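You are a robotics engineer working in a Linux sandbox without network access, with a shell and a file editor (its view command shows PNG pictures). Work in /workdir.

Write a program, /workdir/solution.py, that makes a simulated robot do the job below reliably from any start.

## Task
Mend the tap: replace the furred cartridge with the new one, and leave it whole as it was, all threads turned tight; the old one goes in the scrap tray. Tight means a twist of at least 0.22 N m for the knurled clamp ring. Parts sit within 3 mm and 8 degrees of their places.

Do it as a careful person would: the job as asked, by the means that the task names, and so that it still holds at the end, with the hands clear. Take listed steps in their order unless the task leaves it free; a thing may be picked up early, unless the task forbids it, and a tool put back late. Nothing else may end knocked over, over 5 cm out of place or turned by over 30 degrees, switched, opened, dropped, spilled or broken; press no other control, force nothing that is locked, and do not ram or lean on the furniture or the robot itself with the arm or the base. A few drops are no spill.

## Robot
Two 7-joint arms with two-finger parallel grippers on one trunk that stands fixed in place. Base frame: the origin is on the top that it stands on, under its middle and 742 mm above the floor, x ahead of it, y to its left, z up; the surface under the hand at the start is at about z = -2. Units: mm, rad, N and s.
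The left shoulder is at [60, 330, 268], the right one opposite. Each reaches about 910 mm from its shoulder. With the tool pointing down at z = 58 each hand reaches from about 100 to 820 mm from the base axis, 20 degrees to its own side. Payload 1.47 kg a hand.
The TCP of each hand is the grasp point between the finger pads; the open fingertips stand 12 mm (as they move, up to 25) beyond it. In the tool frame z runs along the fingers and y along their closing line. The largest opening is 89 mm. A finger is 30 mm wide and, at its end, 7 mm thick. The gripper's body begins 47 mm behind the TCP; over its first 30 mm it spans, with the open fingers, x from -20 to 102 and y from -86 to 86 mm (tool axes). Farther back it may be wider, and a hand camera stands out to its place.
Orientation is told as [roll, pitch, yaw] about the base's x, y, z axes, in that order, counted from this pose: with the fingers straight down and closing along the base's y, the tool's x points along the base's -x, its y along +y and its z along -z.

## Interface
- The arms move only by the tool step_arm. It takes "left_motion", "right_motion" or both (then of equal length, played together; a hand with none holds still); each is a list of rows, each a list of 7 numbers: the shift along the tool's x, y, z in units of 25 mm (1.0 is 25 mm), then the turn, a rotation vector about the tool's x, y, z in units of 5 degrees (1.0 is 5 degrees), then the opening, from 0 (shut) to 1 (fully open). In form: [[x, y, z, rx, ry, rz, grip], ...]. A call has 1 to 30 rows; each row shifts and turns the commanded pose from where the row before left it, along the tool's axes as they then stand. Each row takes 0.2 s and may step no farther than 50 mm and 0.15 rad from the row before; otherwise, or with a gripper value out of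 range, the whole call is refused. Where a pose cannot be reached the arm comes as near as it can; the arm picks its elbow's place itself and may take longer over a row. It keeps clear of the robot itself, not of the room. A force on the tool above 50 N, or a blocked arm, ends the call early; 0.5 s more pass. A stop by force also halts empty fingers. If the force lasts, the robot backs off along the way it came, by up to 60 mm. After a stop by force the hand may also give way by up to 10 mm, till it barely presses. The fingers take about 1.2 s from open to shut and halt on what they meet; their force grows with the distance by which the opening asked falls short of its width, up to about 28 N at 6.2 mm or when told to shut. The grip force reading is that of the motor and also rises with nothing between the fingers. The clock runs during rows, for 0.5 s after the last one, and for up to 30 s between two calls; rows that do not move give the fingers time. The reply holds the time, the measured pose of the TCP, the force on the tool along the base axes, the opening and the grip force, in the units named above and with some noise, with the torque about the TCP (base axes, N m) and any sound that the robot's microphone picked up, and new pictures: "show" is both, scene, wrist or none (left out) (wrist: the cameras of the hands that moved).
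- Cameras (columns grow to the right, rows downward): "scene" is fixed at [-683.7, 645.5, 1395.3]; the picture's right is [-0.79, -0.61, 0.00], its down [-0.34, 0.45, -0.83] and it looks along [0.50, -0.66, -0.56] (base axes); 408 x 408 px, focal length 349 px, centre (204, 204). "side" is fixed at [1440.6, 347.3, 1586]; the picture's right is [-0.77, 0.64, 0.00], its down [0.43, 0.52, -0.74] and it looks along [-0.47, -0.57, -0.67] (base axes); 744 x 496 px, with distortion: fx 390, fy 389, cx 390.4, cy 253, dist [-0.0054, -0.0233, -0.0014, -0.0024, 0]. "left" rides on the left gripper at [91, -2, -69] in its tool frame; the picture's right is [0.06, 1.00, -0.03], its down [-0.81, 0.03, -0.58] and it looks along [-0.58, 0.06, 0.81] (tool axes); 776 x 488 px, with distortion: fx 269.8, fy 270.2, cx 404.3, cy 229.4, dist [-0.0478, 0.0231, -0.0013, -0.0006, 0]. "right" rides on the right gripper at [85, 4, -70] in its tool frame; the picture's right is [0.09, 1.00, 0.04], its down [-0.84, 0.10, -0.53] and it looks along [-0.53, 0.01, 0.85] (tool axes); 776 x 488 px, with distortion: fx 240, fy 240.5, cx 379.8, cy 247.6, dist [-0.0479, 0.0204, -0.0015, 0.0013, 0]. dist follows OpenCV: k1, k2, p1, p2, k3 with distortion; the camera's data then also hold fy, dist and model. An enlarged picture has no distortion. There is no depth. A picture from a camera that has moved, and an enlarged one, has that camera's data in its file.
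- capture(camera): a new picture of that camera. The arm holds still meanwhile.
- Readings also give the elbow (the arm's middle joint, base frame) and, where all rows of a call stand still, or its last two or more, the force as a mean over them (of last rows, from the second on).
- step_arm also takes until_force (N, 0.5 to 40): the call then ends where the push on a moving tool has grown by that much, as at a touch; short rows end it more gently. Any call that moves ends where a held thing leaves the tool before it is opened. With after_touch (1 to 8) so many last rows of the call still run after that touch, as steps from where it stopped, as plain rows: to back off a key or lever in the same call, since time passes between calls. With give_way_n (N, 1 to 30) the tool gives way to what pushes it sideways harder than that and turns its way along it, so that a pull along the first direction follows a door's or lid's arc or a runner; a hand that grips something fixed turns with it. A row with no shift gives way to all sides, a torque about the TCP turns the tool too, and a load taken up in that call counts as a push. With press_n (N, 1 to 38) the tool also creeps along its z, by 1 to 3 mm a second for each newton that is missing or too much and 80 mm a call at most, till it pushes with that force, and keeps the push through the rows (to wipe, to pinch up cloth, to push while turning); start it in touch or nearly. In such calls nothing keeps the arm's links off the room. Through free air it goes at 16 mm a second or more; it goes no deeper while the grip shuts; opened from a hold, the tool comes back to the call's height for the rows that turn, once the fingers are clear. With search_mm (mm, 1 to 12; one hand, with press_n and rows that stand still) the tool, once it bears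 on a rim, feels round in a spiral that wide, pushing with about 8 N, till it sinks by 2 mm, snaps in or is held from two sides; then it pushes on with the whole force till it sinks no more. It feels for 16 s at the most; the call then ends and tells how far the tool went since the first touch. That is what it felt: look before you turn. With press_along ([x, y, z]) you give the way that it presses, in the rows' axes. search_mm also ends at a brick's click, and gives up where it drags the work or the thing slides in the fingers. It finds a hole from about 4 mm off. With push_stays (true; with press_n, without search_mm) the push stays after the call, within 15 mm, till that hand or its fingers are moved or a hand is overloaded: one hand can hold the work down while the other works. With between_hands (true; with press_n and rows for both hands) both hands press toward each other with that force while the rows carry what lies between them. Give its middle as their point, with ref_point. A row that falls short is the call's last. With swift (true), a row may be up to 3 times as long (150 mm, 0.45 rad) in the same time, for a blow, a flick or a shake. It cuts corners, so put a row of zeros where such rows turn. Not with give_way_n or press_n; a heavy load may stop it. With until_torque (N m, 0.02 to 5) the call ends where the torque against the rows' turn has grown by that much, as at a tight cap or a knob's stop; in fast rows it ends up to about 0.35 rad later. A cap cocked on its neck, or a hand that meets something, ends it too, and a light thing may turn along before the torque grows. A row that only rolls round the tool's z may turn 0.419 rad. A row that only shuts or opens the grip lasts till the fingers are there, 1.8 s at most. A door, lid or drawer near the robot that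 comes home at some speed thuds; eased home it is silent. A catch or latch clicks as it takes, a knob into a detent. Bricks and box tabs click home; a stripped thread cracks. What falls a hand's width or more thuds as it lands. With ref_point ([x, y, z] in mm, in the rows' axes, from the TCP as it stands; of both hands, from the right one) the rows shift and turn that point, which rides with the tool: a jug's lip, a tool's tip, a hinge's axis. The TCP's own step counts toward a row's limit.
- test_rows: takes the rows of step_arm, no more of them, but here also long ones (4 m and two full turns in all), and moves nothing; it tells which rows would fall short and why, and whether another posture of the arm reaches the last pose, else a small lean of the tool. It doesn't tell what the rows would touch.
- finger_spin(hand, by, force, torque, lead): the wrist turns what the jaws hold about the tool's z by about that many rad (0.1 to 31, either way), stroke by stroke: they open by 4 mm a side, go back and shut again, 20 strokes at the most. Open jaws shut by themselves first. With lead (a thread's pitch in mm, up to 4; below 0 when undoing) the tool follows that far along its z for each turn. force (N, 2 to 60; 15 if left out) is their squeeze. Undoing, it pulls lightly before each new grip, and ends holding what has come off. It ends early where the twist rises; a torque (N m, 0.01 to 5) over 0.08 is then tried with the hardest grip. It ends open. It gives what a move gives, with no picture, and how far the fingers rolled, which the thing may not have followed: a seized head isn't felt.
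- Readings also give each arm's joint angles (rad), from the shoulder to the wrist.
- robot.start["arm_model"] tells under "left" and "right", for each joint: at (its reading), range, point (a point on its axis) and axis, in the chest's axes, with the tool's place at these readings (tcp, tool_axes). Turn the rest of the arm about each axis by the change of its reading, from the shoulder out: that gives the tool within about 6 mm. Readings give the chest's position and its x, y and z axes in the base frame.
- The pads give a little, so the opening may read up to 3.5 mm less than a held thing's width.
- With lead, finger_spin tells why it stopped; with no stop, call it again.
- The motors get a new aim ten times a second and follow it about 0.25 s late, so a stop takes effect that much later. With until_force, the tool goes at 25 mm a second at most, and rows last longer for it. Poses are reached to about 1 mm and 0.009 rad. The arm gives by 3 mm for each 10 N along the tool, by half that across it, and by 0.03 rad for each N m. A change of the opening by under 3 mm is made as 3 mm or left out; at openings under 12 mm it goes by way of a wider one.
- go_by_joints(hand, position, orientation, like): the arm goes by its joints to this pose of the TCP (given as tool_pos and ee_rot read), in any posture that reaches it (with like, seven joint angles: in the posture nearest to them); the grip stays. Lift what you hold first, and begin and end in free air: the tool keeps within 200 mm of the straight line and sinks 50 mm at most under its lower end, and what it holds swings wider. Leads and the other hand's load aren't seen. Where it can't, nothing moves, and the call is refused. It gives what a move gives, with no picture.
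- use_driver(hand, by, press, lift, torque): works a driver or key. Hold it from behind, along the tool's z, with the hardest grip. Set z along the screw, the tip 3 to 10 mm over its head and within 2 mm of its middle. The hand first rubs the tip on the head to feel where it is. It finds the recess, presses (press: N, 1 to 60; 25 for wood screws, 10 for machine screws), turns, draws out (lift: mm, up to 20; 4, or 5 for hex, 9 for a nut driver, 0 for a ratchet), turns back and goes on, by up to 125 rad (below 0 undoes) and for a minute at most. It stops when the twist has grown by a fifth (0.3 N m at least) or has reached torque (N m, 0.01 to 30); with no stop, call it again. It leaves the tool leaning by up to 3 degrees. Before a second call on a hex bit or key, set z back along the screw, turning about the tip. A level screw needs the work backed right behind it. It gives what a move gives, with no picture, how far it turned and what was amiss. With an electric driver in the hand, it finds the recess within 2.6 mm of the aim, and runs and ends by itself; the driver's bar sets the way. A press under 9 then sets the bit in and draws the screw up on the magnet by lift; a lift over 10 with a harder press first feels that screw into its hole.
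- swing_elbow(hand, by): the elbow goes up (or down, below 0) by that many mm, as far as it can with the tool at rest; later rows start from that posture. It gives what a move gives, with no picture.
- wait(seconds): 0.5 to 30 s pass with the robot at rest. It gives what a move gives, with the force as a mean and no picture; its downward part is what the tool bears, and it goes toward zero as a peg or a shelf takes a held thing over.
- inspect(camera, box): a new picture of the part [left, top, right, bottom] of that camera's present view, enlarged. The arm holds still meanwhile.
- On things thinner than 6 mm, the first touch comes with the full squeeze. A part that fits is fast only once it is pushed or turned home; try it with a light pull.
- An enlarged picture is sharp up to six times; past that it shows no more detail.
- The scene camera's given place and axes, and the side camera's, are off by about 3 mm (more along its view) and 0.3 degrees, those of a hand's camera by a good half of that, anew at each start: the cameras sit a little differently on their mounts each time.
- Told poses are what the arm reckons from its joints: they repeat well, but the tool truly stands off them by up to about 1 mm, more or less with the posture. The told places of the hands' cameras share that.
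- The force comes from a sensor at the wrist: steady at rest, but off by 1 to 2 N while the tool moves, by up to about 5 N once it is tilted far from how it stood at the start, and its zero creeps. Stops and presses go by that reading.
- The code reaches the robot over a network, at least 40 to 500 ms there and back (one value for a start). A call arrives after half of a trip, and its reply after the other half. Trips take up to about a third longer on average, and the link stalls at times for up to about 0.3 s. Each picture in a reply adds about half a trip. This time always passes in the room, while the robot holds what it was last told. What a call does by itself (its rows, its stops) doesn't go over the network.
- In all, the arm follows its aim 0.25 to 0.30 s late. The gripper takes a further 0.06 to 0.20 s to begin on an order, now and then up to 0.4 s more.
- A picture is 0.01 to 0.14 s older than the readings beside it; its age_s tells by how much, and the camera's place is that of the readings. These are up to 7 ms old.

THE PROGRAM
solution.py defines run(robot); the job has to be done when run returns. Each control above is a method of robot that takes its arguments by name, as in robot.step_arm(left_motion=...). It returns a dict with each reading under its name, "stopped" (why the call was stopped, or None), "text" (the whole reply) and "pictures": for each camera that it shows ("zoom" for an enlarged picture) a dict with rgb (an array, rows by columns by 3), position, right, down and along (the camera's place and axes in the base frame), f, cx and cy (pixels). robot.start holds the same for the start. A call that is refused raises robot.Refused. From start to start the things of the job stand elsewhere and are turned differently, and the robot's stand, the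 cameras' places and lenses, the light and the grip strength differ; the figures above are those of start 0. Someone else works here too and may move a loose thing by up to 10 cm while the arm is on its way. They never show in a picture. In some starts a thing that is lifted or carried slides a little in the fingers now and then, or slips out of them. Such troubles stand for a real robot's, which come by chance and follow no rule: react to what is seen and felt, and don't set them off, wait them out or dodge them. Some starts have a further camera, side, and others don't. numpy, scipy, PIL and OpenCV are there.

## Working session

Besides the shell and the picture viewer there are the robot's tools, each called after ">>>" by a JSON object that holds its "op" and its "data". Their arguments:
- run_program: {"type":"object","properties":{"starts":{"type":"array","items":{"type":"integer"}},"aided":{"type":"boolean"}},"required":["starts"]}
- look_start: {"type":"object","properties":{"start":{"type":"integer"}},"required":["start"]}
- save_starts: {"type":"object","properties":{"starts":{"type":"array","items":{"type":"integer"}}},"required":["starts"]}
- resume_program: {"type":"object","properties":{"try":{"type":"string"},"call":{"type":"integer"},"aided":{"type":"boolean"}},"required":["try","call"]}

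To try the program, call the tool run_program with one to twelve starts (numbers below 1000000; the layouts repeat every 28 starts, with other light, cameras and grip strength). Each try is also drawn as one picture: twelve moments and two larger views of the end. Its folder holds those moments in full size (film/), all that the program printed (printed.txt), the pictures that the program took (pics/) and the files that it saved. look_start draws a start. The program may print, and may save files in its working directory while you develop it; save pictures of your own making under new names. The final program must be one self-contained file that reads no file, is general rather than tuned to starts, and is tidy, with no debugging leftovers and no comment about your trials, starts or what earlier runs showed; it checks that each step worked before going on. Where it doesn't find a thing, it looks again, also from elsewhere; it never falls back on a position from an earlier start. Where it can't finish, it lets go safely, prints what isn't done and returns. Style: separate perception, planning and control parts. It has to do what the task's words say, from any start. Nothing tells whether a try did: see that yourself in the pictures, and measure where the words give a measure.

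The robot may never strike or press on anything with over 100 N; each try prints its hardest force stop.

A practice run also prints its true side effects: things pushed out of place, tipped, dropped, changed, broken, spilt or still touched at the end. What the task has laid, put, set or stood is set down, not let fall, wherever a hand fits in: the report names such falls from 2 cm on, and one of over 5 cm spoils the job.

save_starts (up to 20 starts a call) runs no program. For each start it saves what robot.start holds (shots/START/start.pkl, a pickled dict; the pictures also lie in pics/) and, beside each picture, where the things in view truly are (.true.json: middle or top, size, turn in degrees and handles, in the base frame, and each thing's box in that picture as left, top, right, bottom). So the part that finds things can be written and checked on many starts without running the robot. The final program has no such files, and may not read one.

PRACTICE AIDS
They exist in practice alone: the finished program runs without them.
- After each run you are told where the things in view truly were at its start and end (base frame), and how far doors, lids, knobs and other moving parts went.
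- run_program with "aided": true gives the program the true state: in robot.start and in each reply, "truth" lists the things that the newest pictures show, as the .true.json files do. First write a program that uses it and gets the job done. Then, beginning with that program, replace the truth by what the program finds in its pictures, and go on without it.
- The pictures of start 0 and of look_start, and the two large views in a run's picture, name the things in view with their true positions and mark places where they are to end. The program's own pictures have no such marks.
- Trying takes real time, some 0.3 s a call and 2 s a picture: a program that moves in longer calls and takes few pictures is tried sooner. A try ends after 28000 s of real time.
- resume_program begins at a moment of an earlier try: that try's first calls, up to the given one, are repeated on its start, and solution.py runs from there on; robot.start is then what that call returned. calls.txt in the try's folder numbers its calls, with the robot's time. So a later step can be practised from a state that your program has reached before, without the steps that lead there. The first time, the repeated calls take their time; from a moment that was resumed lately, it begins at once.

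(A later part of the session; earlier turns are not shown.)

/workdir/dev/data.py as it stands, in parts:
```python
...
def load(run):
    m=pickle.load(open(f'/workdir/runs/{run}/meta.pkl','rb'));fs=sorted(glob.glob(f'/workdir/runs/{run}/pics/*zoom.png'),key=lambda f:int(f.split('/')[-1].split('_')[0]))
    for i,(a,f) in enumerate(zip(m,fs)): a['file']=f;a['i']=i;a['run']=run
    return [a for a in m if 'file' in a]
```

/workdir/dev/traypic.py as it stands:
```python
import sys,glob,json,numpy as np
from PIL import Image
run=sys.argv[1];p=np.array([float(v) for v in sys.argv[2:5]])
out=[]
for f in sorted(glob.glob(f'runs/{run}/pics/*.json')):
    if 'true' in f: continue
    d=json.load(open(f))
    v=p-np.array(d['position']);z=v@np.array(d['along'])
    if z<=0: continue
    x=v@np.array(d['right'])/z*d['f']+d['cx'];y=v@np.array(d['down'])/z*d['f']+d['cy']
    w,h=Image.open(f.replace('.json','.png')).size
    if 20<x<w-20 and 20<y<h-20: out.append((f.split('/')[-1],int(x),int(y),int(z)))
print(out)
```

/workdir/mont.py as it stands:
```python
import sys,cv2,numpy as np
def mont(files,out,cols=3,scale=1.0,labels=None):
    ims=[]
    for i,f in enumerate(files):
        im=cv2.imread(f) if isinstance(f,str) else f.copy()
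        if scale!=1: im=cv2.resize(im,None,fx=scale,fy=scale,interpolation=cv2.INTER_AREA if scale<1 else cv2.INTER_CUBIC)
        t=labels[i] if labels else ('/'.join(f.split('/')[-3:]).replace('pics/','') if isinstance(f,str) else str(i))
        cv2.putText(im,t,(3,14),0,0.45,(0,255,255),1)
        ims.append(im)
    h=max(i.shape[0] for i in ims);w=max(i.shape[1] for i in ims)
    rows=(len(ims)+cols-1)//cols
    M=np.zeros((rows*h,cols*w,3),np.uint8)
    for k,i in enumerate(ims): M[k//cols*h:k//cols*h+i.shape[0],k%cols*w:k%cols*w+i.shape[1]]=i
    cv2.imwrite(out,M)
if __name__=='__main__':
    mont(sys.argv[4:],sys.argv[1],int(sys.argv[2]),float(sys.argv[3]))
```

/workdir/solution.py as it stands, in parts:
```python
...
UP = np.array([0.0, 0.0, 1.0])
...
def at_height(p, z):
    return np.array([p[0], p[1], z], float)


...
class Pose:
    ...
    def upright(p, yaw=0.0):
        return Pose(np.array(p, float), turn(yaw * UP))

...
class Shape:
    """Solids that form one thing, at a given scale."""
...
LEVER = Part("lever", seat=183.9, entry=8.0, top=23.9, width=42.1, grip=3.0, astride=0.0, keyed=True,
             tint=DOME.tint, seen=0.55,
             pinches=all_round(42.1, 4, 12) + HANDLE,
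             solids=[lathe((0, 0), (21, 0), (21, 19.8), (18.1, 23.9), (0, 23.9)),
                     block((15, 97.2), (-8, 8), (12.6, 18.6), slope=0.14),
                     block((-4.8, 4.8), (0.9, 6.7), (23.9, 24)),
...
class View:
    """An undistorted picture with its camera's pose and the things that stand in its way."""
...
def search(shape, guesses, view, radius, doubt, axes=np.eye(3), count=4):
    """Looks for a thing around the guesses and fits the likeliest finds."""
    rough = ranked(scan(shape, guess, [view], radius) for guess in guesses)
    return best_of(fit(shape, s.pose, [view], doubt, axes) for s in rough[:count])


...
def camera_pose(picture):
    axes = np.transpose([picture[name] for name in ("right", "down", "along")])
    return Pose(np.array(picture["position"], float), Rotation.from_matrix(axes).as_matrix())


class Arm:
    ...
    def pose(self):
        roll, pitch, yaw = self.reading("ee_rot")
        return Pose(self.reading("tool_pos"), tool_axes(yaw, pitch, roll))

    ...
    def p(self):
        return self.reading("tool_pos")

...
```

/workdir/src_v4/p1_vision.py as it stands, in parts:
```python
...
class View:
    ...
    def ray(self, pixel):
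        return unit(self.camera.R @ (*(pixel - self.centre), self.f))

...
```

>>> {"op": "run_program", "data": {"starts": [1063,1064,1065,1066,1067,1068,1069,1070,1071,1072,1073,1074]}}

```text
start 1063: the program ran to its end; ended at 954 s after 491 calls; force stops 0; side effects: none; picture: runs/062_start1063/film.png
truly, at the start (base frame, mm): mixer tap middle [260.0, 179.0, 72.0], turned 85.0 degrees; new cartridge middle [195.0, -197.0, 36.0], turned 85.0 degrees; tap dome middle [255.0, 114.0, 154.0], turned 85.0 degrees; tap lever middle [258.0, 152.0, 187.0], turned 85.0 degrees; scrap tray top [233.0, -338.0, -4.0], turned 78.0 degrees; cartridge stand middle [193.0, -197.0, 1.0], turned 79.0 degrees; scrap tray middle [233.0, -338.0, 9.0], turned 78.0 degrees
truly, at the end (base frame, mm): mixer tap middle [259.0, 177.0, 72.0], turned 85.0 degrees; new cartridge middle [254.0, 112.0, 152.0], turned 82.0 degrees; tap dome middle [253.0, 112.0, 154.0], turned 86.0 degrees; tap lever middle [257.0, 150.0, 187.0], turned 84.0 degrees; furred cartridge middle [243.0, -329.0, 28.0], turned 16.0 degrees; scrap tray top [233.0, -338.0, -4.0], turned 78.0 degrees
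The clamp ring is turned tight with 0.55 N m.
The tap is mended.

start 1064: the program ran to its end; ended at 860 s after 491 calls; force stops 0; side effects: none; picture: runs/062_start1064/film.png
truly, at the start (base frame, mm): mixer tap middle [259.0, -230.0, 80.0], turned -98.0 degrees; new cartridge middle [193.0, 71.0, 43.0], turned 38.0 degrees; tap dome middle [268.0, -163.0, 164.0], turned -98.0 degrees; tap lever middle [263.0, -202.0, 198.0], turned -98.0 degrees; scrap tray top [194.0, 239.0, 2.0], turned -90.0 degrees; tap leaflet middle [626.0, -249.0, 130.0], turned -91.0 degrees; cartridge stand middle [192.0, 73.0, 7.0], turned -91.0 degrees
truly, at the end (base frame, mm): mixer tap middle [259.0, -230.0, 80.0], turned -98.0 degrees; new cartridge middle [267.0, -163.0, 163.0], turned -98.0 degrees; tap dome middle [268.0, -163.0, 164.0], turned -98.0 degrees; tap lever middle [262.0, -202.0, 198.0], turned -98.0 degrees; scrap tray top [194.0, 239.0, 2.0], turned -90.0 degrees
The clamp ring is turned tight with 0.56 N m.
The tap is mended.

start 1065: the program ran to its end; ended at 961 s after 539 calls; force stops 0; side effects: none; picture: runs/062_start1065/film.png
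truly, at the start (base frame, mm): mixer tap middle [322.0, -257.0, 86.0], turned -84.0 degrees; new cartridge middle [197.0, 98.0, 45.0], turned -15.0 degrees; tap dome middle [314.0, -184.0, 178.0], turned -84.0 degrees; tap lever middle [319.0, -227.0, 216.0], turned -84.0 degrees; scrap tray top [211.0, 266.0, -1.0], turned -107.0 degrees; cartridge stand middle [197.0, 99.0, 6.0], turned -87.0 degrees
truly, at the end (base frame, mm): mixer tap middle [322.0, -257.0, 86.0], turned -84.0 degrees; new cartridge middle [312.0, -184.0, 177.0], turned -84.0 degrees; tap dome middle [314.0, -184.0, 178.0], turned -84.0 degrees; tap lever middle [318.0, -227.0, 216.0], turned -84.0 degrees; furred cartridge middle [211.0, 268.0, 36.0], turned -39.0 degrees; scrap tray top [211.0, 266.0, -1.0], turned -107.0 degrees
The clamp ring is turned tight with 0.59 N m.
The tap is mended.

start 1066: the program ran to its end; ended at 971 s after 501 calls; force stops 0; side effects: none; picture: runs/062_start1066/film.png
truly, at the start (base frame, mm): mixer tap middle [283.0, -88.0, 76.0], turned -59.0 degrees; new cartridge middle [222.0, 300.0, 39.0], turned -24.0 degrees; tap dome middle [248.0, -31.0, 158.0], turned -59.0 degrees; tap lever middle [269.0, -64.0, 192.0], turned -59.0 degrees; scrap tray top [189.0, 507.0, -1.0], turned -64.0 degrees; cartridge stand middle [223.0, 301.0, 5.0], turned -79.0 degrees; tap leaflet middle [638.0, -15.0, 128.0], turned -89.0 degrees
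truly, at the end (base frame, mm): mixer tap middle [282.0, -87.0, 76.0], turned -58.0 degrees; new cartridge middle [247.0, -31.0, 157.0], turned -58.0 degrees; tap dome middle [248.0, -31.0, 158.0], turned -58.0 degrees; tap lever middle [268.0, -64.0, 192.0], turned -59.0 degrees; furred cartridge middle [192.0, 503.0, 32.0], turned 57.0 degrees; scrap tray top [189.0, 507.0, -1.0], turned -64.0 degrees
The clamp ring is turned tight with 0.54 N m.
The tap is mended.

start 1067: the program ran to its end; ended at 889 s after 493 calls; force stops 0; side effects: none; picture: runs/062_start1067/film.png
truly, at the start (base frame, mm): mixer tap middle [188.0, -104.0, 76.0], turned -96.0 degrees; new cartridge middle [254.0, 241.0, 40.0], turned -55.0 degrees; tap dome middle [195.0, -39.0, 157.0], turned -96.0 degrees; tap lever middle [191.0, -77.0, 190.0], turned -96.0 degrees; scrap tray top [254.0, 400.0, 0.0], turned -90.0 degrees; tap leaflet middle [649.0, -122.0, 129.0], turned -84.0 degrees; cartridge stand middle [255.0, 242.0, 5.0], turned -86.0 degrees
truly, at the end (base frame, mm): mixer tap middle [188.0, -103.0, 76.0], turned -96.0 degrees; new cartridge middle [193.0, -38.0, 156.0], turned -97.0 degrees; tap dome middle [194.0, -38.0, 157.0], turned -94.0 degrees; tap lever middle [190.0, -76.0, 190.0], turned -96.0 degrees; furred cartridge middle [260.0, 391.0, 33.0], turned -8.0 degrees; scrap tray top [254.0, 400.0, 0.0], turned -90.0 degrees
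The clamp ring is turned tight with 0.49 N m.
The tap is mended.

start 1068: the program ran to its end; ended at 1103 s after 545 calls; force stops 0; side effects: none; picture: runs/062_start1068/film.png
truly, at the start (base frame, mm): mixer tap middle [306.0, -216.0, 77.0], turned -126.0 degrees; new cartridge middle [235.0, 149.0, 39.0], turned 152.0 degrees; tap dome middle [346.0, -161.0, 163.0], turned -126.0 degrees; tap lever middle [323.0, -193.0, 198.0], turned -126.0 degrees; scrap tray top [208.0, 328.0, -3.0], turned -93.0 degrees
truly, at the end (base frame, mm): mixer tap middle [306.0, -214.0, 77.0], turned -126.0 degrees; new cartridge middle [345.0, -158.0, 162.0], turned -127.0 degrees; tap dome middle [346.0, -159.0, 163.0], turned -125.0 degrees; tap lever middle [323.0, -191.0, 198.0], turned -126.0 degrees; scrap tray top [208.0, 328.0, -3.0], turned -93.0 degrees
Trying again: the part left the fingers
The clamp ring is turned tight with 0.56 N m.
The tap is mended.

start 1069: the program ran to its end; ended at 948 s after 522 calls; force stops 0; side effects: none; picture: runs/062_start1069/film.png
truly, at the start (base frame, mm): mixer tap middle [268.0, 369.0, 82.0], turned 83.0 degrees; new cartridge middle [250.0, 32.0, 43.0], turned -65.0 degrees; tap dome middle [259.0, 299.0, 170.0], turned 83.0 degrees; tap lever middle [264.0, 339.0, 206.0], turned 83.0 degrees; scrap tray top [198.0, -159.0, 0.0], turned 88.0 degrees
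truly, at the end (base frame, mm): mixer tap middle [267.0, 368.0, 82.0], turned 83.0 degrees; new cartridge middle [260.0, 298.0, 169.0], turned 82.0 degrees; tap dome middle [258.0, 298.0, 170.0], turned 80.0 degrees; tap lever middle [264.0, 339.0, 206.0], turned 82.0 degrees; furred cartridge middle [216.0, -129.0, 35.0], turned 28.0 degrees; scrap tray top [198.0, -159.0, 0.0], turned 88.0 degrees
The clamp ring is turned tight with 0.56 N m.
The tap is mended.

start 1070: the program ran to its end; ended at 1559 s after 668 calls; force stops 0; side effects: none; picture: runs/062_start1070/film.png
truly, at the start (base frame, mm): mixer tap middle [249.0, 173.0, 71.0], turned 22.0 degrees; new cartridge middle [167.0, -15.0, 34.0], turned -71.0 degrees; tap dome middle [188.0, 149.0, 153.0], turned 22.0 degrees; tap lever middle [224.0, 163.0, 186.0], turned 22.0 degrees; scrap tray top [182.0, -157.0, -6.0], turned 89.0 degrees
truly, at the end (base frame, mm): mixer tap middle [246.0, 173.0, 71.0], turned 21.0 degrees; new cartridge middle [185.0, 148.0, 152.0], turned 25.0 degrees; tap dome middle [185.0, 149.0, 153.0], turned 145.0 degrees; tap lever middle [221.0, 164.0, 186.0], turned 22.0 degrees; furred cartridge middle [202.0, -126.0, 27.0], turned 29.0 degrees; scrap tray top [182.0, -157.0, -6.0], turned 89.0 degrees
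Trying again: the part left the fingers
The clamp ring is turned tight with 0.55 N m.
Trying again: the lever is not seen where it was
Trying again: the part left the fingers
Trying again: the lever is not seen where it was
Trying again: the lever is not seen where it was
The tap is mended.

start 1071: the program ran to its end; ended at 979 s after 564 calls; force stops 0; side effects: none; picture: runs/062_start1071/film.png
truly, at the start (base frame, mm): mixer tap middle [269.0, -180.0, 85.0], turned -4.0 degrees; new cartridge middle [216.0, 200.0, 45.0], turned 93.0 degrees; tap dome middle [197.0, -175.0, 174.0], turned -4.0 degrees; tap lever middle [239.0, -178.0, 211.0], turned -4.0 degrees; scrap tray top [251.0, 352.0, 1.0], turned -101.0 degrees
truly, at the end (base frame, mm): mixer tap middle [268.0, -180.0, 85.0], turned -3.0 degrees; new cartridge middle [197.0, -177.0, 173.0], turned -4.0 degrees; tap dome middle [197.0, -176.0, 174.0], turned -3.0 degrees; tap lever middle [238.0, -178.0, 211.0], turned -4.0 degrees; furred cartridge middle [258.0, 343.0, 37.0], turned 110.0 degrees; scrap tray top [251.0, 352.0, 1.0], turned -101.0 degrees
The clamp ring is turned tight with 0.69 N m.
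The tap is mended.

start 1072: the program ran to its end; ended at 1110 s after 597 calls; force stops 0; side effects: none; picture: runs/062_start1072/film.png
truly, at the start (base frame, mm): mixer tap middle [318.0, -164.0, 85.0], turned -154.0 degrees; new cartridge middle [256.0, 167.0, 44.0], turned 5.0 degrees; tap dome middle [383.0, -131.0, 176.0], turned -154.0 degrees; tap lever middle [345.0, -150.0, 213.0], turned -154.0 degrees; scrap tray top [228.0, 362.0, -1.0], turned -77.0 degrees
truly, at the end (base frame, mm): mixer tap middle [319.0, -164.0, 85.0], turned -154.0 degrees; new cartridge middle [384.0, -130.0, 175.0], turned -155.0 degrees; tap dome middle [384.0, -131.0, 176.0], turned 90.0 degrees; tap lever middle [346.0, -150.0, 213.0], turned -154.0 degrees; furred cartridge middle [224.0, 360.0, 35.0], turned -81.0 degrees; scrap tray top [228.0, 362.0, -1.0], turned -77.0 degrees
The clamp ring is turned tight with 0.63 N m.
Trying again: the dome is not seen where it was
Trying again: the dome has slid in the fingers
The tap is mended.

start 1073: the program ran to its end; ended at 1061 s after 534 calls; force stops 0; side effects: none; picture: runs/062_start1073/film.png
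truly, at the start (base frame, mm): mixer tap middle [393.0, -197.0, 83.0], turned -87.0 degrees; new cartridge middle [224.0, 92.0, 43.0], turned -7.0 degrees; tap dome middle [389.0, -126.0, 172.0], turned -87.0 degrees; tap lever middle [391.0, -168.0, 208.0], turned -87.0 degrees; scrap tray top [231.0, 290.0, -1.0], turned -84.0 degrees
truly, at the end (base frame, mm): mixer tap middle [393.0, -197.0, 83.0], turned -87.0 degrees; new cartridge middle [388.0, -126.0, 170.0], turned -87.0 degrees; tap dome middle [390.0, -126.0, 172.0], turned -88.0 degrees; tap lever middle [392.0, -167.0, 208.0], turned -87.0 degrees; furred cartridge middle [223.0, 294.0, 35.0], turned -53.0 degrees; scrap tray top [231.0, 290.0, -1.0], turned -84.0 degrees
The clamp ring is turned tight with 0.70 N m.
Trying again: the part left the fingers
The tap is mended.

start 1074: the program ran to its end; ended at 1066 s after 520 calls; force stops 0; side effects: none; picture: runs/062_start1074/film.png
truly, at the start (base frame, mm): mixer tap middle [162.0, -156.0, 82.0], turned -2.0 degrees; new cartridge middle [230.0, 128.0, 45.0], turned 148.0 degrees; tap dome middle [95.0, -154.0, 166.0], turned -2.0 degrees; tap lever middle [134.0, -155.0, 201.0], turned -2.0 degrees; scrap tray top [267.0, 274.0, 4.0], turned -90.0 degrees
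truly, at the end (base frame, mm): mixer tap middle [161.0, -156.0, 82.0], turned -2.0 degrees; new cartridge middle [94.0, -156.0, 165.0], turned -3.0 degrees; tap dome middle [94.0, -154.0, 166.0], turned -2.0 degrees; tap lever middle [133.0, -155.0, 201.0], turned -2.0 degrees; furred cartridge middle [250.0, 275.0, 37.0], turned 31.0 degrees; scrap tray top [267.0, 274.0, 4.0], turned -90.0 degrees
The clamp ring is turned tight with 0.64 N m.
The tap is mended.
```

```bash
cd /workdir && cat > dev/lasttray.sh <<'E'
#!/bin/bash
python3 dev/traypic.py $1 $2 $3 20 | python3 -c "
import sys;v=[x for x in eval(sys.stdin.read()) if 'zoom' in x[0] and x[3]<420 and 250<x[1]<520 and 130<x[2]<360];print('runs/$1/pics/'+v[-1][0].replace('json','png'))"
E
chmod +x dev/lasttray.sh; python3 mont.py m.png 6 0.3 $(dev/lasttray.sh 062_start1064 194 239) $(dev/lasttray.sh 062_start1068 208 328) $(ls runs/062_start1070/pics/*zoom.png | tail -36 | head -28)
```

```text
(no output)
```

View /workdir/m.png

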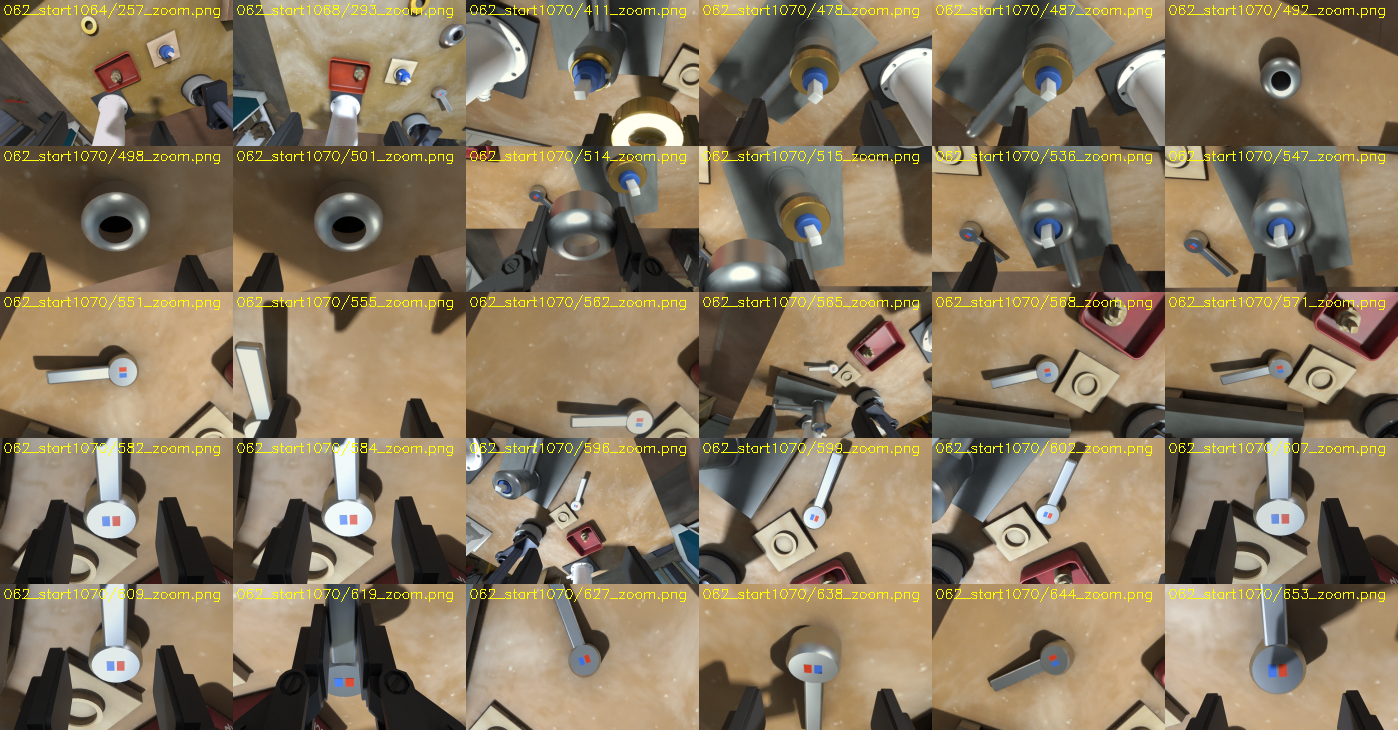

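```bash
cd /workdir && cat > /tmp/t70.py <<'E'
import sys,json
sys.path.insert(0,'/workdir')
from solution import *
from PIL import Image
def V(run,n):
    d=json.load(open(f'runs/{run}/pics/{n}_zoom.json'));d['rgb']=np.array(Image.open(f'runs/{run}/pics/{n}_zoom.png').convert('RGB'))
    return View(d,camera_pose(d),None,[])
sh=Shape(LEVER.solids,0.977)
for a,b in ((627,638),(644,653),(551,555)):
    v=V('062_start1070',a);ray=v.camera.R@np.r_[(np.array([400,250])-v.centre)/v.f,1];p=v.camera.p+ray*(5-v.camera.p[2])/ray[2]
    f=search(sh,[Pose.upright(at_height(p,-10),y) for y in np.arange(72)*math.pi/36],v,20,(4,4,2,.02,.02,.1),count=12)
    w=V('062_start1070',b)
    for nm,G in (('one',[f.pose]),('five',[f.pose@Pose.upright(z*UP,y) for y,z in ((0,0),(.04,0),(-.04,0),(0,4),(0,-4))])):
        g=search(sh,G,w,10,(4,4,3,.005,.005,.03),f.pose.R)
        print(a,'%.2f'%f.score,f.pose.p.round(1),'tilt %.3f'%f.pose.tilt,b,nm,'%.2f'%g.score,(g.pose.p-f.pose.p).round(1))
E
python3 /tmp/t70.py; grep -h "^# ! see_close" runs/0[3-6]*/log.txt | awk '{print $NF}' | sort | tr '\n' ' '
```

```text
627 0.59 [349.6 -16.9  -8.5] tilt 0.032 638 one 0.35 [ 1.8 -0.5  1.3]
627 0.59 [349.6 -16.9  -8.5] tilt 0.032 638 five 0.36 [ 2.8  1.4 -0.4]
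644 0.60 [347.4 -14.7 -13.2] tilt 0.122 653 one 0.37 [-3.2 -6.1  7.7]
644 0.60 [347.4 -14.7 -13.2] tilt 0.122 653 five 0.41 [-2.9 -5.6  8.4]
551 0.73 [340.8  -5.3 -10. ] tilt 0.013 555 one 0.03 [-4.4 -0.1  0.2]
551 0.73 [340.8  -5.3 -10. ] tilt 0.013 555 five 0.03 [-4.9  1.3  0.5]
0.00 0.00 0.00 0.00 0.00 0.00 0.02 0.02 0.03 0.08 0.13 0.14 0.15 0.19 0.21 0.24 0.25 0.26 0.26 0.26 0.27 0.27 0.30 0.31 0.33 0.37 0.38 0.39 0.40 0.40 0.43 0.44 0.48 0.49 0.55 
```

>>> {"op": "run_program", "data": {"starts": [1075,1076,1077,1078,1079,1080,1081,1082]}}

```text
start 1075: the program ran to its end; ended at 960 s after 537 calls; force stops 0; side effects: none; picture: runs/063_start1075/film.png
truly, at the start (base frame, mm): mixer tap middle [314.0, -325.0, 81.0], turned -120.0 degrees; new cartridge middle [219.0, 10.0, 41.0], turned -135.0 degrees; tap dome middle [351.0, -263.0, 171.0], turned -120.0 degrees; tap lever middle [330.0, -299.0, 207.0], turned -120.0 degrees; scrap tray top [215.0, 204.0, -3.0], turned -86.0 degrees
truly, at the end (base frame, mm): mixer tap middle [314.0, -325.0, 81.0], turned -120.0 degrees; new cartridge middle [349.0, -262.0, 169.0], turned -120.0 degrees; tap dome middle [351.0, -263.0, 171.0], turned -120.0 degrees; tap lever middle [330.0, -299.0, 207.0], turned -120.0 degrees; furred cartridge middle [204.0, 214.0, 33.0], turned 12.0 degrees; scrap tray top [215.0, 204.0, -3.0], turned -86.0 degrees
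The clamp ring is turned tight with 0.54 N m.
The tap is mended.

start 1076: the program ran to its end; ended at 983 s after 531 calls; force stops 0; side effects: none; picture: runs/063_start1076/film.png
truly, at the start (base frame, mm): mixer tap middle [384.0, -198.0, 75.0], turned -59.0 degrees; new cartridge middle [127.0, 13.0, 39.0], turned 63.0 degrees; tap dome middle [350.0, -143.0, 156.0], turned -59.0 degrees; tap lever middle [370.0, -175.0, 189.0], turned -59.0 degrees; scrap tray top [35.0, 149.0, -1.0], turned -60.0 degrees; tap leaflet middle [614.0, 26.0, 128.0], turned -52.0 degrees
truly, at the end (base frame, mm): mixer tap middle [384.0, -199.0, 75.0], turned -59.0 degrees; tap dome middle [350.0, -143.0, 156.0], turned -58.0 degrees; tap lever middle [370.0, -176.0, 189.0], turned -59.0 degrees; furred cartridge middle [46.0, 139.0, 32.0], turned 36.0 degrees; scrap tray top [35.0, 149.0, -1.0], turned -60.0 degrees
The clamp ring is turned tight with 0.47 N m.
The tap is mended.

start 1077: the program ran to its end; ended at 901 s after 499 calls; force stops 0; side effects: none; picture: runs/063_start1077/film.png
truly, at the start (base frame, mm): mixer tap middle [303.0, -212.0, 79.0], turned -130.0 degrees; new cartridge middle [218.0, 42.0, 39.0], turned -160.0 degrees; tap dome middle [349.0, -157.0, 168.0], turned -130.0 degrees; tap lever middle [322.0, -189.0, 205.0], turned -130.0 degrees; scrap tray top [215.0, 221.0, -4.0], turned -80.0 degrees; tap leaflet middle [603.0, -254.0, 124.0], turned -95.0 degrees
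truly, at the end (base frame, mm): mixer tap middle [304.0, -212.0, 79.0], turned -130.0 degrees; new cartridge middle [348.0, -156.0, 167.0], turned -129.0 degrees; tap dome middle [350.0, -157.0, 168.0], turned -131.0 degrees; tap lever middle [323.0, -189.0, 205.0], turned -129.0 degrees; furred cartridge middle [213.0, 228.0, 31.0], turned -107.0 degrees; scrap tray top [215.0, 221.0, -4.0], turned -80.0 degrees
The clamp ring is turned tight with 0.72 N m.
The tap is mended.

start 1078: the program ran to its end; ended at 979 s after 554 calls; force stops 0; side effects: none; picture: runs/063_start1078/film.png
truly, at the start (base frame, mm): mixer tap middle [277.0, 462.0, 79.0], turned 62.0 degrees; new cartridge middle [219.0, 10.0, 41.0], turned 69.0 degrees; tap dome middle [244.0, 402.0, 163.0], turned 62.0 degrees; tap lever middle [263.0, 437.0, 198.0], turned 62.0 degrees; scrap tray top [197.0, -183.0, -1.0], turned 91.0 degrees; cartridge stand middle [218.0, 11.0, 5.0], turned 59.0 degrees
truly, at the end (base frame, mm): mixer tap middle [277.0, 461.0, 79.0], turned 62.0 degrees; new cartridge middle [246.0, 401.0, 162.0], turned 62.0 degrees; tap dome middle [244.0, 401.0, 163.0], turned 63.0 degrees; tap lever middle [263.0, 436.0, 198.0], turned 62.0 degrees; furred cartridge middle [195.0, -193.0, 33.0], turned -88.0 degrees; scrap tray top [197.0, -183.0, -1.0], turned 91.0 degrees
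The clamp ring is turned tight with 0.56 N m.
Trying again: the lever is not seen where it was
The tap is mended.

start 1079: the program ran to its end; ended at 1037 s after 485 calls; force stops 0; side effects: none; picture: runs/063_start1079/film.png
truly, at the start (base frame, mm): mixer tap middle [270.0, -177.0, 88.0], turned -82.0 degrees; new cartridge middle [192.0, 167.0, 46.0], turned 42.0 degrees; tap dome middle [260.0, -103.0, 181.0], turned -82.0 degrees; tap lever middle [266.0, -146.0, 220.0], turned -82.0 degrees; cartridge stand middle [192.0, 169.0, 6.0], turned -78.0 degrees
truly, at the end (base frame, mm): mixer tap middle [270.0, -177.0, 88.0], turned -82.0 degrees; new cartridge middle [258.0, -103.0, 180.0], turned -82.0 degrees; tap dome middle [260.0, -103.0, 181.0], turned -82.0 degrees; tap lever middle [265.0, -146.0, 220.0], turned -82.0 degrees
The clamp ring is turned tight with 0.69 N m.
The tap is mended.

start 1080: the program ran to its end; ended at 1039 s after 528 calls; force stops 0; side effects: none; picture: runs/063_start1080/film.png
truly, at the start (base frame, mm): mixer tap middle [297.0, -174.0, 78.0], turned -85.0 degrees; new cartridge middle [244.0, 312.0, 40.0], turned -27.0 degrees; tap dome middle [291.0, -107.0, 162.0], turned -85.0 degrees; tap lever middle [295.0, -146.0, 196.0], turned -85.0 degrees; scrap tray top [240.0, 465.0, -1.0], turned -102.0 degrees; cartridge stand middle [244.0, 314.0, 4.0], turned -82.0 degrees; tap leaflet middle [661.0, -43.0, 127.0], turned -94.0 degrees
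truly, at the end (base frame, mm): mixer tap middle [297.0, -174.0, 78.0], turned -84.0 degrees; new cartridge middle [289.0, -107.0, 161.0], turned -85.0 degrees; tap dome middle [291.0, -106.0, 162.0], turned -84.0 degrees; tap lever middle [294.0, -146.0, 196.0], turned -85.0 degrees; furred cartridge middle [233.0, 452.0, 32.0], turned 15.0 degrees; scrap tray top [240.0, 465.0, -1.0], turned -102.0 degrees
The clamp ring is turned tight with 0.60 N m.
The tap is mended.

start 1081: the program ran to its end; ended at 1140 s after 526 calls; force stops 0; side effects: none; picture: runs/063_start1081/film.png
truly, at the start (base frame, mm): mixer tap middle [322.0, -232.0, 85.0], turned -73.0 degrees; new cartridge middle [204.0, 10.0, 46.0], turned -6.0 degrees; tap dome middle [302.0, -165.0, 172.0], turned -73.0 degrees; tap lever middle [314.0, -205.0, 208.0], turned -73.0 degrees; scrap tray top [228.0, 214.0, 3.0], turned -109.0 degrees
truly, at the end (base frame, mm): mixer tap middle [322.0, -233.0, 85.0], turned -73.0 degrees; new cartridge middle [301.0, -167.0, 171.0], turned -74.0 degrees; tap dome middle [302.0, -166.0, 172.0], turned -75.0 degrees; tap lever middle [313.0, -205.0, 208.0], turned -74.0 degrees; furred cartridge middle [206.0, 221.0, 38.0], turned -54.0 degrees; scrap tray top [228.0, 214.0, 3.0], turned -109.0 degrees
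The clamp ring is turned tight with 0.61 N m.
The tap is mended.

start 1082: the program ran to its end; ended at 947 s after 530 calls; force stops 0; side effects: none; picture: runs/063_start1082/film.png
truly, at the start (base frame, mm): mixer tap middle [260.0, 172.0, 74.0], turned 92.0 degrees; new cartridge middle [129.0, -27.0, 36.0], turned -175.0 degrees; tap dome middle [262.0, 104.0, 159.0], turned 92.0 degrees; tap lever middle [261.0, 144.0, 194.0], turned 92.0 degrees; scrap tray top [125.0, -170.0, -6.0], turned 91.0 degrees
truly, at the end (base frame, mm): mixer tap middle [260.0, 172.0, 74.0], turned 92.0 degrees; new cartridge middle [263.0, 103.0, 158.0], turned 89.0 degrees; tap dome middle [262.0, 103.0, 159.0], turned 89.0 degrees; tap lever middle [261.0, 143.0, 194.0], turned 92.0 degrees; furred cartridge middle [122.0, -173.0, 29.0], turned 98.0 degrees; scrap tray top [125.0, -170.0, -6.0], turned 91.0 degrees
Trying again: the part left the fingers
The clamp ring is turned tight with 0.50 N m.
The tap is mended.
```

>>> {"op": "run_program", "data": {"starts": [1083,1084,1085,1086,1087,1088,1089,1090]}}

```text
start 1083: the program ran to its end; ended at 1278 s after 594 calls; force stops 0; side effects: none; picture: runs/064_start1083/film.png
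truly, at the start (base frame, mm): mixer tap middle [313.0, -367.0, 81.0], turned -24.0 degrees; new cartridge middle [227.0, 50.0, 43.0], turned -105.0 degrees; tap dome middle [251.0, -340.0, 165.0], turned -24.0 degrees; tap lever middle [287.0, -356.0, 199.0], turned -24.0 degrees; scrap tray top [198.0, 224.0, 2.0], turned -55.0 degrees; cartridge stand middle [228.0, 50.0, 7.0], turned -93.0 degrees
truly, at the end (base frame, mm): mixer tap middle [311.0, -366.0, 81.0], turned -24.0 degrees; new cartridge middle [249.0, -341.0, 163.0], turned -24.0 degrees; tap dome middle [249.0, -339.0, 165.0], turned -25.0 degrees; tap lever middle [285.0, -355.0, 199.0], turned -24.0 degrees; furred cartridge middle [185.0, 222.0, 36.0], turned 26.0 degrees; scrap tray top [198.0, 224.0, 2.0], turned -55.0 degrees
Trying again: the part left the fingers
Trying again: the clamp ring is not seen where it was
The clamp ring is turned tight with 0.57 N m.
The tap is mended.

start 1084: the program ran to its end; ended at 914 s after 514 calls; force stops 0; side effects: none; picture: runs/064_start1084/film.png
truly, at the start (base frame, mm): mixer tap middle [270.0, -219.0, 80.0], turned -80.0 degrees; new cartridge middle [162.0, 36.0, 39.0], turned 73.0 degrees; tap dome middle [257.0, -148.0, 170.0], turned -80.0 degrees; tap lever middle [264.0, -189.0, 207.0], turned -80.0 degrees; scrap tray top [182.0, 183.0, -5.0], turned -100.0 degrees; tap leaflet middle [595.0, -262.0, 123.0], turned -91.0 degrees
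truly, at the end (base frame, mm): mixer tap middle [270.0, -219.0, 80.0], turned -80.0 degrees; new cartridge middle [255.0, -148.0, 168.0], turned -80.0 degrees; tap dome middle [257.0, -148.0, 170.0], turned -83.0 degrees; tap lever middle [264.0, -189.0, 207.0], turned -81.0 degrees; furred cartridge middle [179.0, 194.0, 31.0], turned -67.0 degrees; scrap tray top [182.0, 183.0, -5.0], turned -100.0 degrees
The clamp ring is turned tight with 0.55 N m.
The tap is mended.

start 1085: the program ran to its end; ended at 963 s after 543 calls; force stops 0; side effects: none; picture: runs/064_start1085/film.png
truly, at the start (base frame, mm): mixer tap middle [242.0, -225.0, 76.0], turned -83.0 degrees; new cartridge middle [166.0, 22.0, 38.0], turned -128.0 degrees; tap dome middle [235.0, -156.0, 162.0], turned -83.0 degrees; tap lever middle [239.0, -196.0, 197.0], turned -83.0 degrees; scrap tray top [164.0, 163.0, -4.0], turned -86.0 degrees; tap leaflet middle [550.0, -289.0, 124.0], turned -85.0 degrees
truly, at the end (base frame, mm): mixer tap middle [241.0, -225.0, 76.0], turned -83.0 degrees; new cartridge middle [232.0, -156.0, 161.0], turned -80.0 degrees; tap dome middle [233.0, -156.0, 162.0], turned -88.0 degrees; tap lever middle [239.0, -196.0, 197.0], turned -82.0 degrees; furred cartridge middle [161.0, 173.0, 30.0], turned -169.0 degrees; scrap tray top [164.0, 163.0, -4.0], turned -86.0 degrees
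The clamp ring is turned tight with 0.63 N m.
The tap is mended.

start 1086: the program ran to its end; ended at 1040 s after 541 calls; force stops 0; side effects: none; picture: runs/064_start1086/film.png
truly, at the start (base frame, mm): mixer tap middle [197.0, -104.0, 75.0], turned -62.0 degrees; new cartridge middle [152.0, 235.0, 38.0], turned 164.0 degrees; tap dome middle [166.0, -46.0, 158.0], turned -62.0 degrees; tap lever middle [184.0, -80.0, 192.0], turned -62.0 degrees; scrap tray top [216.0, 461.0, -3.0], turned -59.0 degrees; tap leaflet middle [597.0, -68.0, 126.0], turned -92.0 degrees; cartridge stand middle [152.0, 233.0, 3.0], turned -95.0 degrees; scrap tray middle [216.0, 461.0, 11.0], turned -59.0 degrees
truly, at the end (base frame, mm): mixer tap middle [196.0, -102.0, 75.0], turned -62.0 degrees; new cartridge middle [163.0, -44.0, 157.0], turned -62.0 degrees; tap dome middle [164.0, -44.0, 158.0], turned -62.0 degrees; tap lever middle [183.0, -78.0, 192.0], turned -62.0 degrees; furred cartridge middle [202.0, 453.0, 31.0], turned 59.0 degrees; scrap tray top [216.0, 461.0, -2.0], turned -59.0 degrees
The clamp ring is turned tight with 0.55 N m.
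The tap is mended.

start 1087: the program ran to its end; ended at 1021 s after 542 calls; force stops 0; side effects: none; picture: runs/064_start1087/film.png
truly, at the start (base frame, mm): mixer tap middle [318.0, -191.0, 80.0], turned -97.0 degrees; new cartridge middle [222.0, 67.0, 42.0], turned 14.0 degrees; tap dome middle [326.0, -122.0, 167.0], turned -97.0 degrees; tap lever middle [321.0, -162.0, 203.0], turned -97.0 degrees; scrap tray top [249.0, 228.0, -1.0], turned -69.0 degrees; cartridge stand middle [222.0, 68.0, 5.0], turned -95.0 degrees
truly, at the end (base frame, mm): mixer tap middle [319.0, -191.0, 80.0], turned -97.0 degrees; new cartridge middle [326.0, -122.0, 166.0], turned -97.0 degrees; tap dome middle [327.0, -122.0, 167.0], turned -97.0 degrees; tap lever middle [322.0, -162.0, 203.0], turned -97.0 degrees; furred cartridge middle [245.0, 235.0, 34.0], turned -65.0 degrees; scrap tray top [249.0, 228.0, -1.0], turned -69.0 degrees
The clamp ring is turned tight with 0.59 N m.
The tap is mended.

start 1088: the program ran to its end; ended at 1147 s after 597 calls; force stops 0; side effects: none; picture: runs/064_start1088/film.png
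truly, at the start (base frame, mm): mixer tap middle [185.0, -143.0, 77.0], turned -95.0 degrees; new cartridge middle [288.0, 192.0, 40.0], turned -100.0 degrees; tap dome middle [190.0, -76.0, 162.0], turned -95.0 degrees; tap lever middle [187.0, -115.0, 196.0], turned -95.0 degrees; scrap tray top [333.0, 360.0, -2.0], turned -101.0 degrees; tap leaflet middle [628.0, -193.0, 127.0], turned -94.0 degrees; cartridge stand middle [289.0, 191.0, 4.0], turned -72.0 degrees; scrap tray middle [333.0, 360.0, 11.0], turned -101.0 degrees
truly, at the end (base frame, mm): mixer tap middle [185.0, -143.0, 77.0], turned -95.0 degrees; new cartridge middle [189.0, -75.0, 160.0], turned -96.0 degrees; tap dome middle [190.0, -76.0, 162.0], turned -95.0 degrees; tap lever middle [187.0, -115.0, 196.0], turned -95.0 degrees; furred cartridge middle [338.0, 347.0, 32.0], turned -11.0 degrees; scrap tray top [333.0, 360.0, -2.0], turned -101.0 degrees
The clamp ring is turned tight with 0.46 N m.
Trying again: the part left the fingers
Trying again: the part left the fingers
The tap is mended.

start 1089: the program ran to its end; ended at 1029 s after 554 calls; force stops 0; side effects: none; picture: runs/064_start1089/film.png
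truly, at the start (base frame, mm): mixer tap middle [298.0, -211.0, 70.0], turned -73.0 degrees; new cartridge middle [235.0, 96.0, 34.0], turned -11.0 degrees; tap dome middle [279.0, -150.0, 151.0], turned -73.0 degrees; tap lever middle [290.0, -186.0, 184.0], turned -73.0 degrees; scrap tray top [261.0, 274.0, -5.0], turned -98.0 degrees; tap leaflet middle [638.0, -264.0, 123.0], turned -92.0 degrees; cartridge stand middle [235.0, 97.0, 0.0], turned -67.0 degrees
truly, at the end (base frame, mm): mixer tap middle [299.0, -211.0, 70.0], turned -73.0 degrees; new cartridge middle [278.0, -150.0, 149.0], turned -72.0 degrees; tap dome middle [280.0, -149.0, 151.0], turned -176.0 degrees; tap lever middle [290.0, -185.0, 184.0], turned -73.0 degrees; furred cartridge middle [260.0, 278.0, 27.0], turned -33.0 degrees; scrap tray top [261.0, 274.0, -5.0], turned -98.0 degrees
Trying again: the part left the fingers
The clamp ring is turned tight with 0.49 N m.
Trying again: the dome is not seen where it was
The tap is mended.

start 1090: the program ran to its end; ended at 1115 s after 509 calls; force stops 0; side effects: none; picture: runs/064_start1090/film.png
truly, at the start (base frame, mm): mixer tap middle [222.0, -79.0, 73.0], turned -35.0 degrees; new cartridge middle [188.0, 267.0, 36.0], turned 76.0 degrees; tap dome middle [168.0, -42.0, 154.0], turned -35.0 degrees; tap lever middle [199.0, -64.0, 188.0], turned -35.0 degrees; scrap tray top [199.0, 447.0, -4.0], turned -123.0 degrees; tap leaflet middle [640.0, 28.0, 124.0], turned -86.0 degrees; cartridge stand middle [187.0, 267.0, 1.0], turned -111.0 degrees
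truly, at the end (base frame, mm): mixer tap middle [222.0, -79.0, 73.0], turned -35.0 degrees; new cartridge middle [166.0, -43.0, 153.0], turned -35.0 degrees; tap dome middle [168.0, -42.0, 154.0], turned -34.0 degrees; tap lever middle [199.0, -64.0, 188.0], turned -35.0 degrees; furred cartridge middle [203.0, 439.0, 29.0], turned 83.0 degrees; scrap tray top [199.0, 447.0, -4.0], turned -123.0 degrees
The clamp ring is turned tight with 0.61 N m.
The tap is mended.
```

```bash
cd /workdir && cmp solution.py dev/final_062.py && echo same; cat dev/lasttray.sh; cat mont.py | head -40; ls runs | tail -40; ls runs/063_start1076/pics | tail -40
```

```text
same
#!/bin/bash
python3 dev/traypic.py $1 $2 $3 20 | python3 -c "
import sys;v=[x for x in eval(sys.stdin.read()) if 'zoom' in x[0] and x[3]<420 and 250<x[1]<520 and 130<x[2]<360];print('runs/$1/pics/'+v[-1][0].replace('json','png'))"
import sys,cv2,numpy as np
def mont(files,out,cols=3,scale=1.0,labels=None):
    ims=[]
    for i,f in enumerate(files):
        im=cv2.imread(f) if isinstance(f,str) else f.copy()
        if scale!=1: im=cv2.resize(im,None,fx=scale,fy=scale,interpolation=cv2.INTER_AREA if scale<1 else cv2.INTER_CUBIC)
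        t=labels[i] if labels else ('/'.join(f.split('/')[-3:]).replace('pics/','') if isinstance(f,str) else str(i))
        cv2.putText(im,t,(3,14),0,0.45,(0,255,255),1)
        ims.append(im)
    h=max(i.shape[0] for i in ims);w=max(i.shape[1] for i in ims)
    rows=(len(ims)+cols-1)//cols
    M=np.zeros((rows*h,cols*w,3),np.uint8)
    for k,i in enumerate(ims): M[k//cols*h:k//cols*h+i.shape[0],k%cols*w:k%cols*w+i.shape[1]]=i
    cv2.imwrite(out,M)
if __name__=='__main__':
    mont(sys.argv[4:],sys.argv[1],int(sys.argv[2]),float(sys.argv[3]))
060_start408
060_start409
060_start410
060_start411
061_start412
061_start413
061_start419
061_start420
061_start428
061_start429
061_start432
061_start439
062_start1063
062_start1064
062_start1065
062_start1066
062_start1067
062_start1068
062_start1069
062_start1070
062_start1071
062_start1072
062_start1073
062_start1074
063_start1075
063_start1076
063_start1077
063_start1078
063_start1079
063_start1080
063_start1081
063_start1082
064_start1083
064_start1084
064_start1085
064_start1086
064_start1087
064_start1088
064_start1089
064_start1090
363_zoom.json
363_zoom.png
365_zoom.json
365_zoom.png
375_zoom.json
375_zoom.png
376_zoom.json
376_zoom.png
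467_zoom.json
467_zoom.png
477_zoom.json
477_zoom.png
481_zoom.json
481_zoom.png
485_zoom.json
485_zoom.png
487_zoom.json
487_zoom.png
496_zoom.json
496_zoom.png
497_zoom.json
497_zoom.png
512_zoom.json
512_zoom.png
526_zoom.json
526_zoom.png
530_zoom.json
530_zoom.png
534_zoom.json
534_zoom.png
537_zoom.json
537_zoom.png
548_zoom.json
548_zoom.png
549_zoom.json
549_zoom.png
565_zoom.json
565_zoom.png
580_zoom.json
580_zoom.png
```

```bash
cd /workdir && cat runs/063_start1076/printed.txt | tail -30; echo ----; cat runs/063_start1079/printed.txt | tail -30; ls runs/063_start1076 runs/063_start1079; python3 mont.py m.png 2 0.6 $(dev/lasttray.sh 063_start1079 199 339); P=runs/063_start1076/pics; ls $P/*.png | tr '\n' ' '; python3 mont.py m2.png 4 0.45 $P/363_zoom.png $P/365_zoom.png $P/375_zoom.png $P/376_zoom.png $P/467_zoom.png $P/477_zoom.png $P/481_zoom.png $P/485_zoom.png $P/487_zoom.png $P/496_zoom.png $P/497_zoom.png $P/512_zoom.png $P/548_zoom.png $P/549_zoom.png $P/565_zoom.png $P/580_zoom.png
```

```text
The clamp ring is turned tight with 0.47 N m.
The tap is mended.
----
The clamp ring is turned tight with 0.69 N m.
The tap is mended.
runs/063_start1076:
calls.txt
film
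film.png
pics
printed.txt
solution.py

runs/063_start1079:
calls.txt
film
film.png
pics
printed.txt
solution.py
runs/063_start1076/pics/000_left.png runs/063_start1076/pics/000_right.png runs/063_start1076/pics/000_scene.png runs/063_start1076/pics/000_side.png runs/063_start1076/pics/008_zoom.png runs/063_start1076/pics/010_zoom.png runs/063_start1076/pics/013_zoom.png runs/063_start1076/pics/022_zoom.png runs/063_start1076/pics/024_zoom.png runs/063_start1076/pics/027_zoom.png runs/063_start1076/pics/039_zoom.png runs/063_start1076/pics/043_zoom.png runs/063_start1076/pics/047_zoom.png runs/063_start1076/pics/051_zoom.png runs/063_start1076/pics/054_zoom.png runs/063_start1076/pics/058_zoom.png runs/063_start1076/pics/062_zoom.png runs/063_start1076/pics/080_zoom.png runs/063_start1076/pics/096_zoom.png runs/063_start1076/pics/105_zoom.png runs/063_start1076/pics/109_zoom.png runs/063_start1076/pics/124_zoom.png runs/063_start1076/pics/134_zoom.png runs/063_start1076/pics/137_zoom.png runs/063_start1076/pics/229_zoom.png runs/063_start1076/pics/238_zoom.png runs/063_start1076/pics/241_zoom.png runs/063_start1076/pics/262_zoom.png runs/063_start1076/pics/265_zoom.png runs/063_start1076/pics/266_zoom.png runs/063_start1076/pics/275_zoom.png runs/063_start1076/pics/278_zoom.png runs/063_start1076/pics/281_zoom.png runs/063_start1076/pics/286_zoom.png runs/063_start1076/pics/288_zoom.png runs/063_start1076/pics/297_zoom.png runs/063_start1076/pics/298_zoom.png runs/063_start1076/pics/330_zoom.png runs/063_start1076/pics/354_zoom.png runs/063_start1076/pics/358_zoom.png runs/063_start1076/pics/363_zoom.png runs/063_start1076/pics/365_zoom.png runs/063_start1076/pics/375_zoom.png runs/063_start1076/pics/376_zoom.png runs/063_start1076/pics/467_zoom.png runs/063_start1076/pics/477_zoom.png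 runs/063_start1076/pics/481_zoom.png runs/063_start1076/pics/485_zoom.png runs/063_start1076/pics/487_zoom.png runs/063_start1076/pics/496_zoom.png runs/063_start1076/pics/497_zoom.png runs/063_start1076/pics/512_zoom.png runs/063_start1076/pics/526_zoom.png runs/063_start1076/pics/530_zoom.png runs/063_start1076/pics/534_zoom.png runs/063_start1076/pics/537_zoom.png runs/063_start1076/pics/548_zoom.png runs/063_start1076/pics/549_zoom.png runs/063_start1076/pics/565_zoom.png runs/063_start1076/pics/580_zoom.png 
```

View /workdir/m.png

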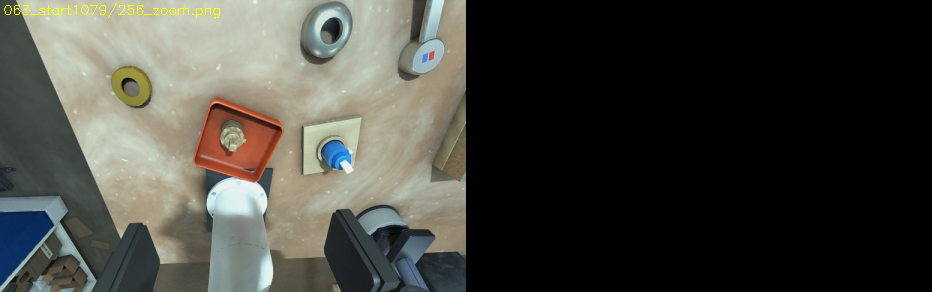

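```bash
cd /workdir && P=runs/063_start1076/pics; python3 mont.py m2.png 4 0.45 $P/241_zoom.png $P/262_zoom.png $P/265_zoom.png $P/275_zoom.png $P/281_zoom.png $P/286_zoom.png $P/297_zoom.png $P/298_zoom.png $P/330_zoom.png $P/354_zoom.png $P/375_zoom.png $P/467_zoom.png $P/496_zoom.png $P/512_zoom.png $P/565_zoom.png $P/580_zoom.png
```

```text
(no output)
```

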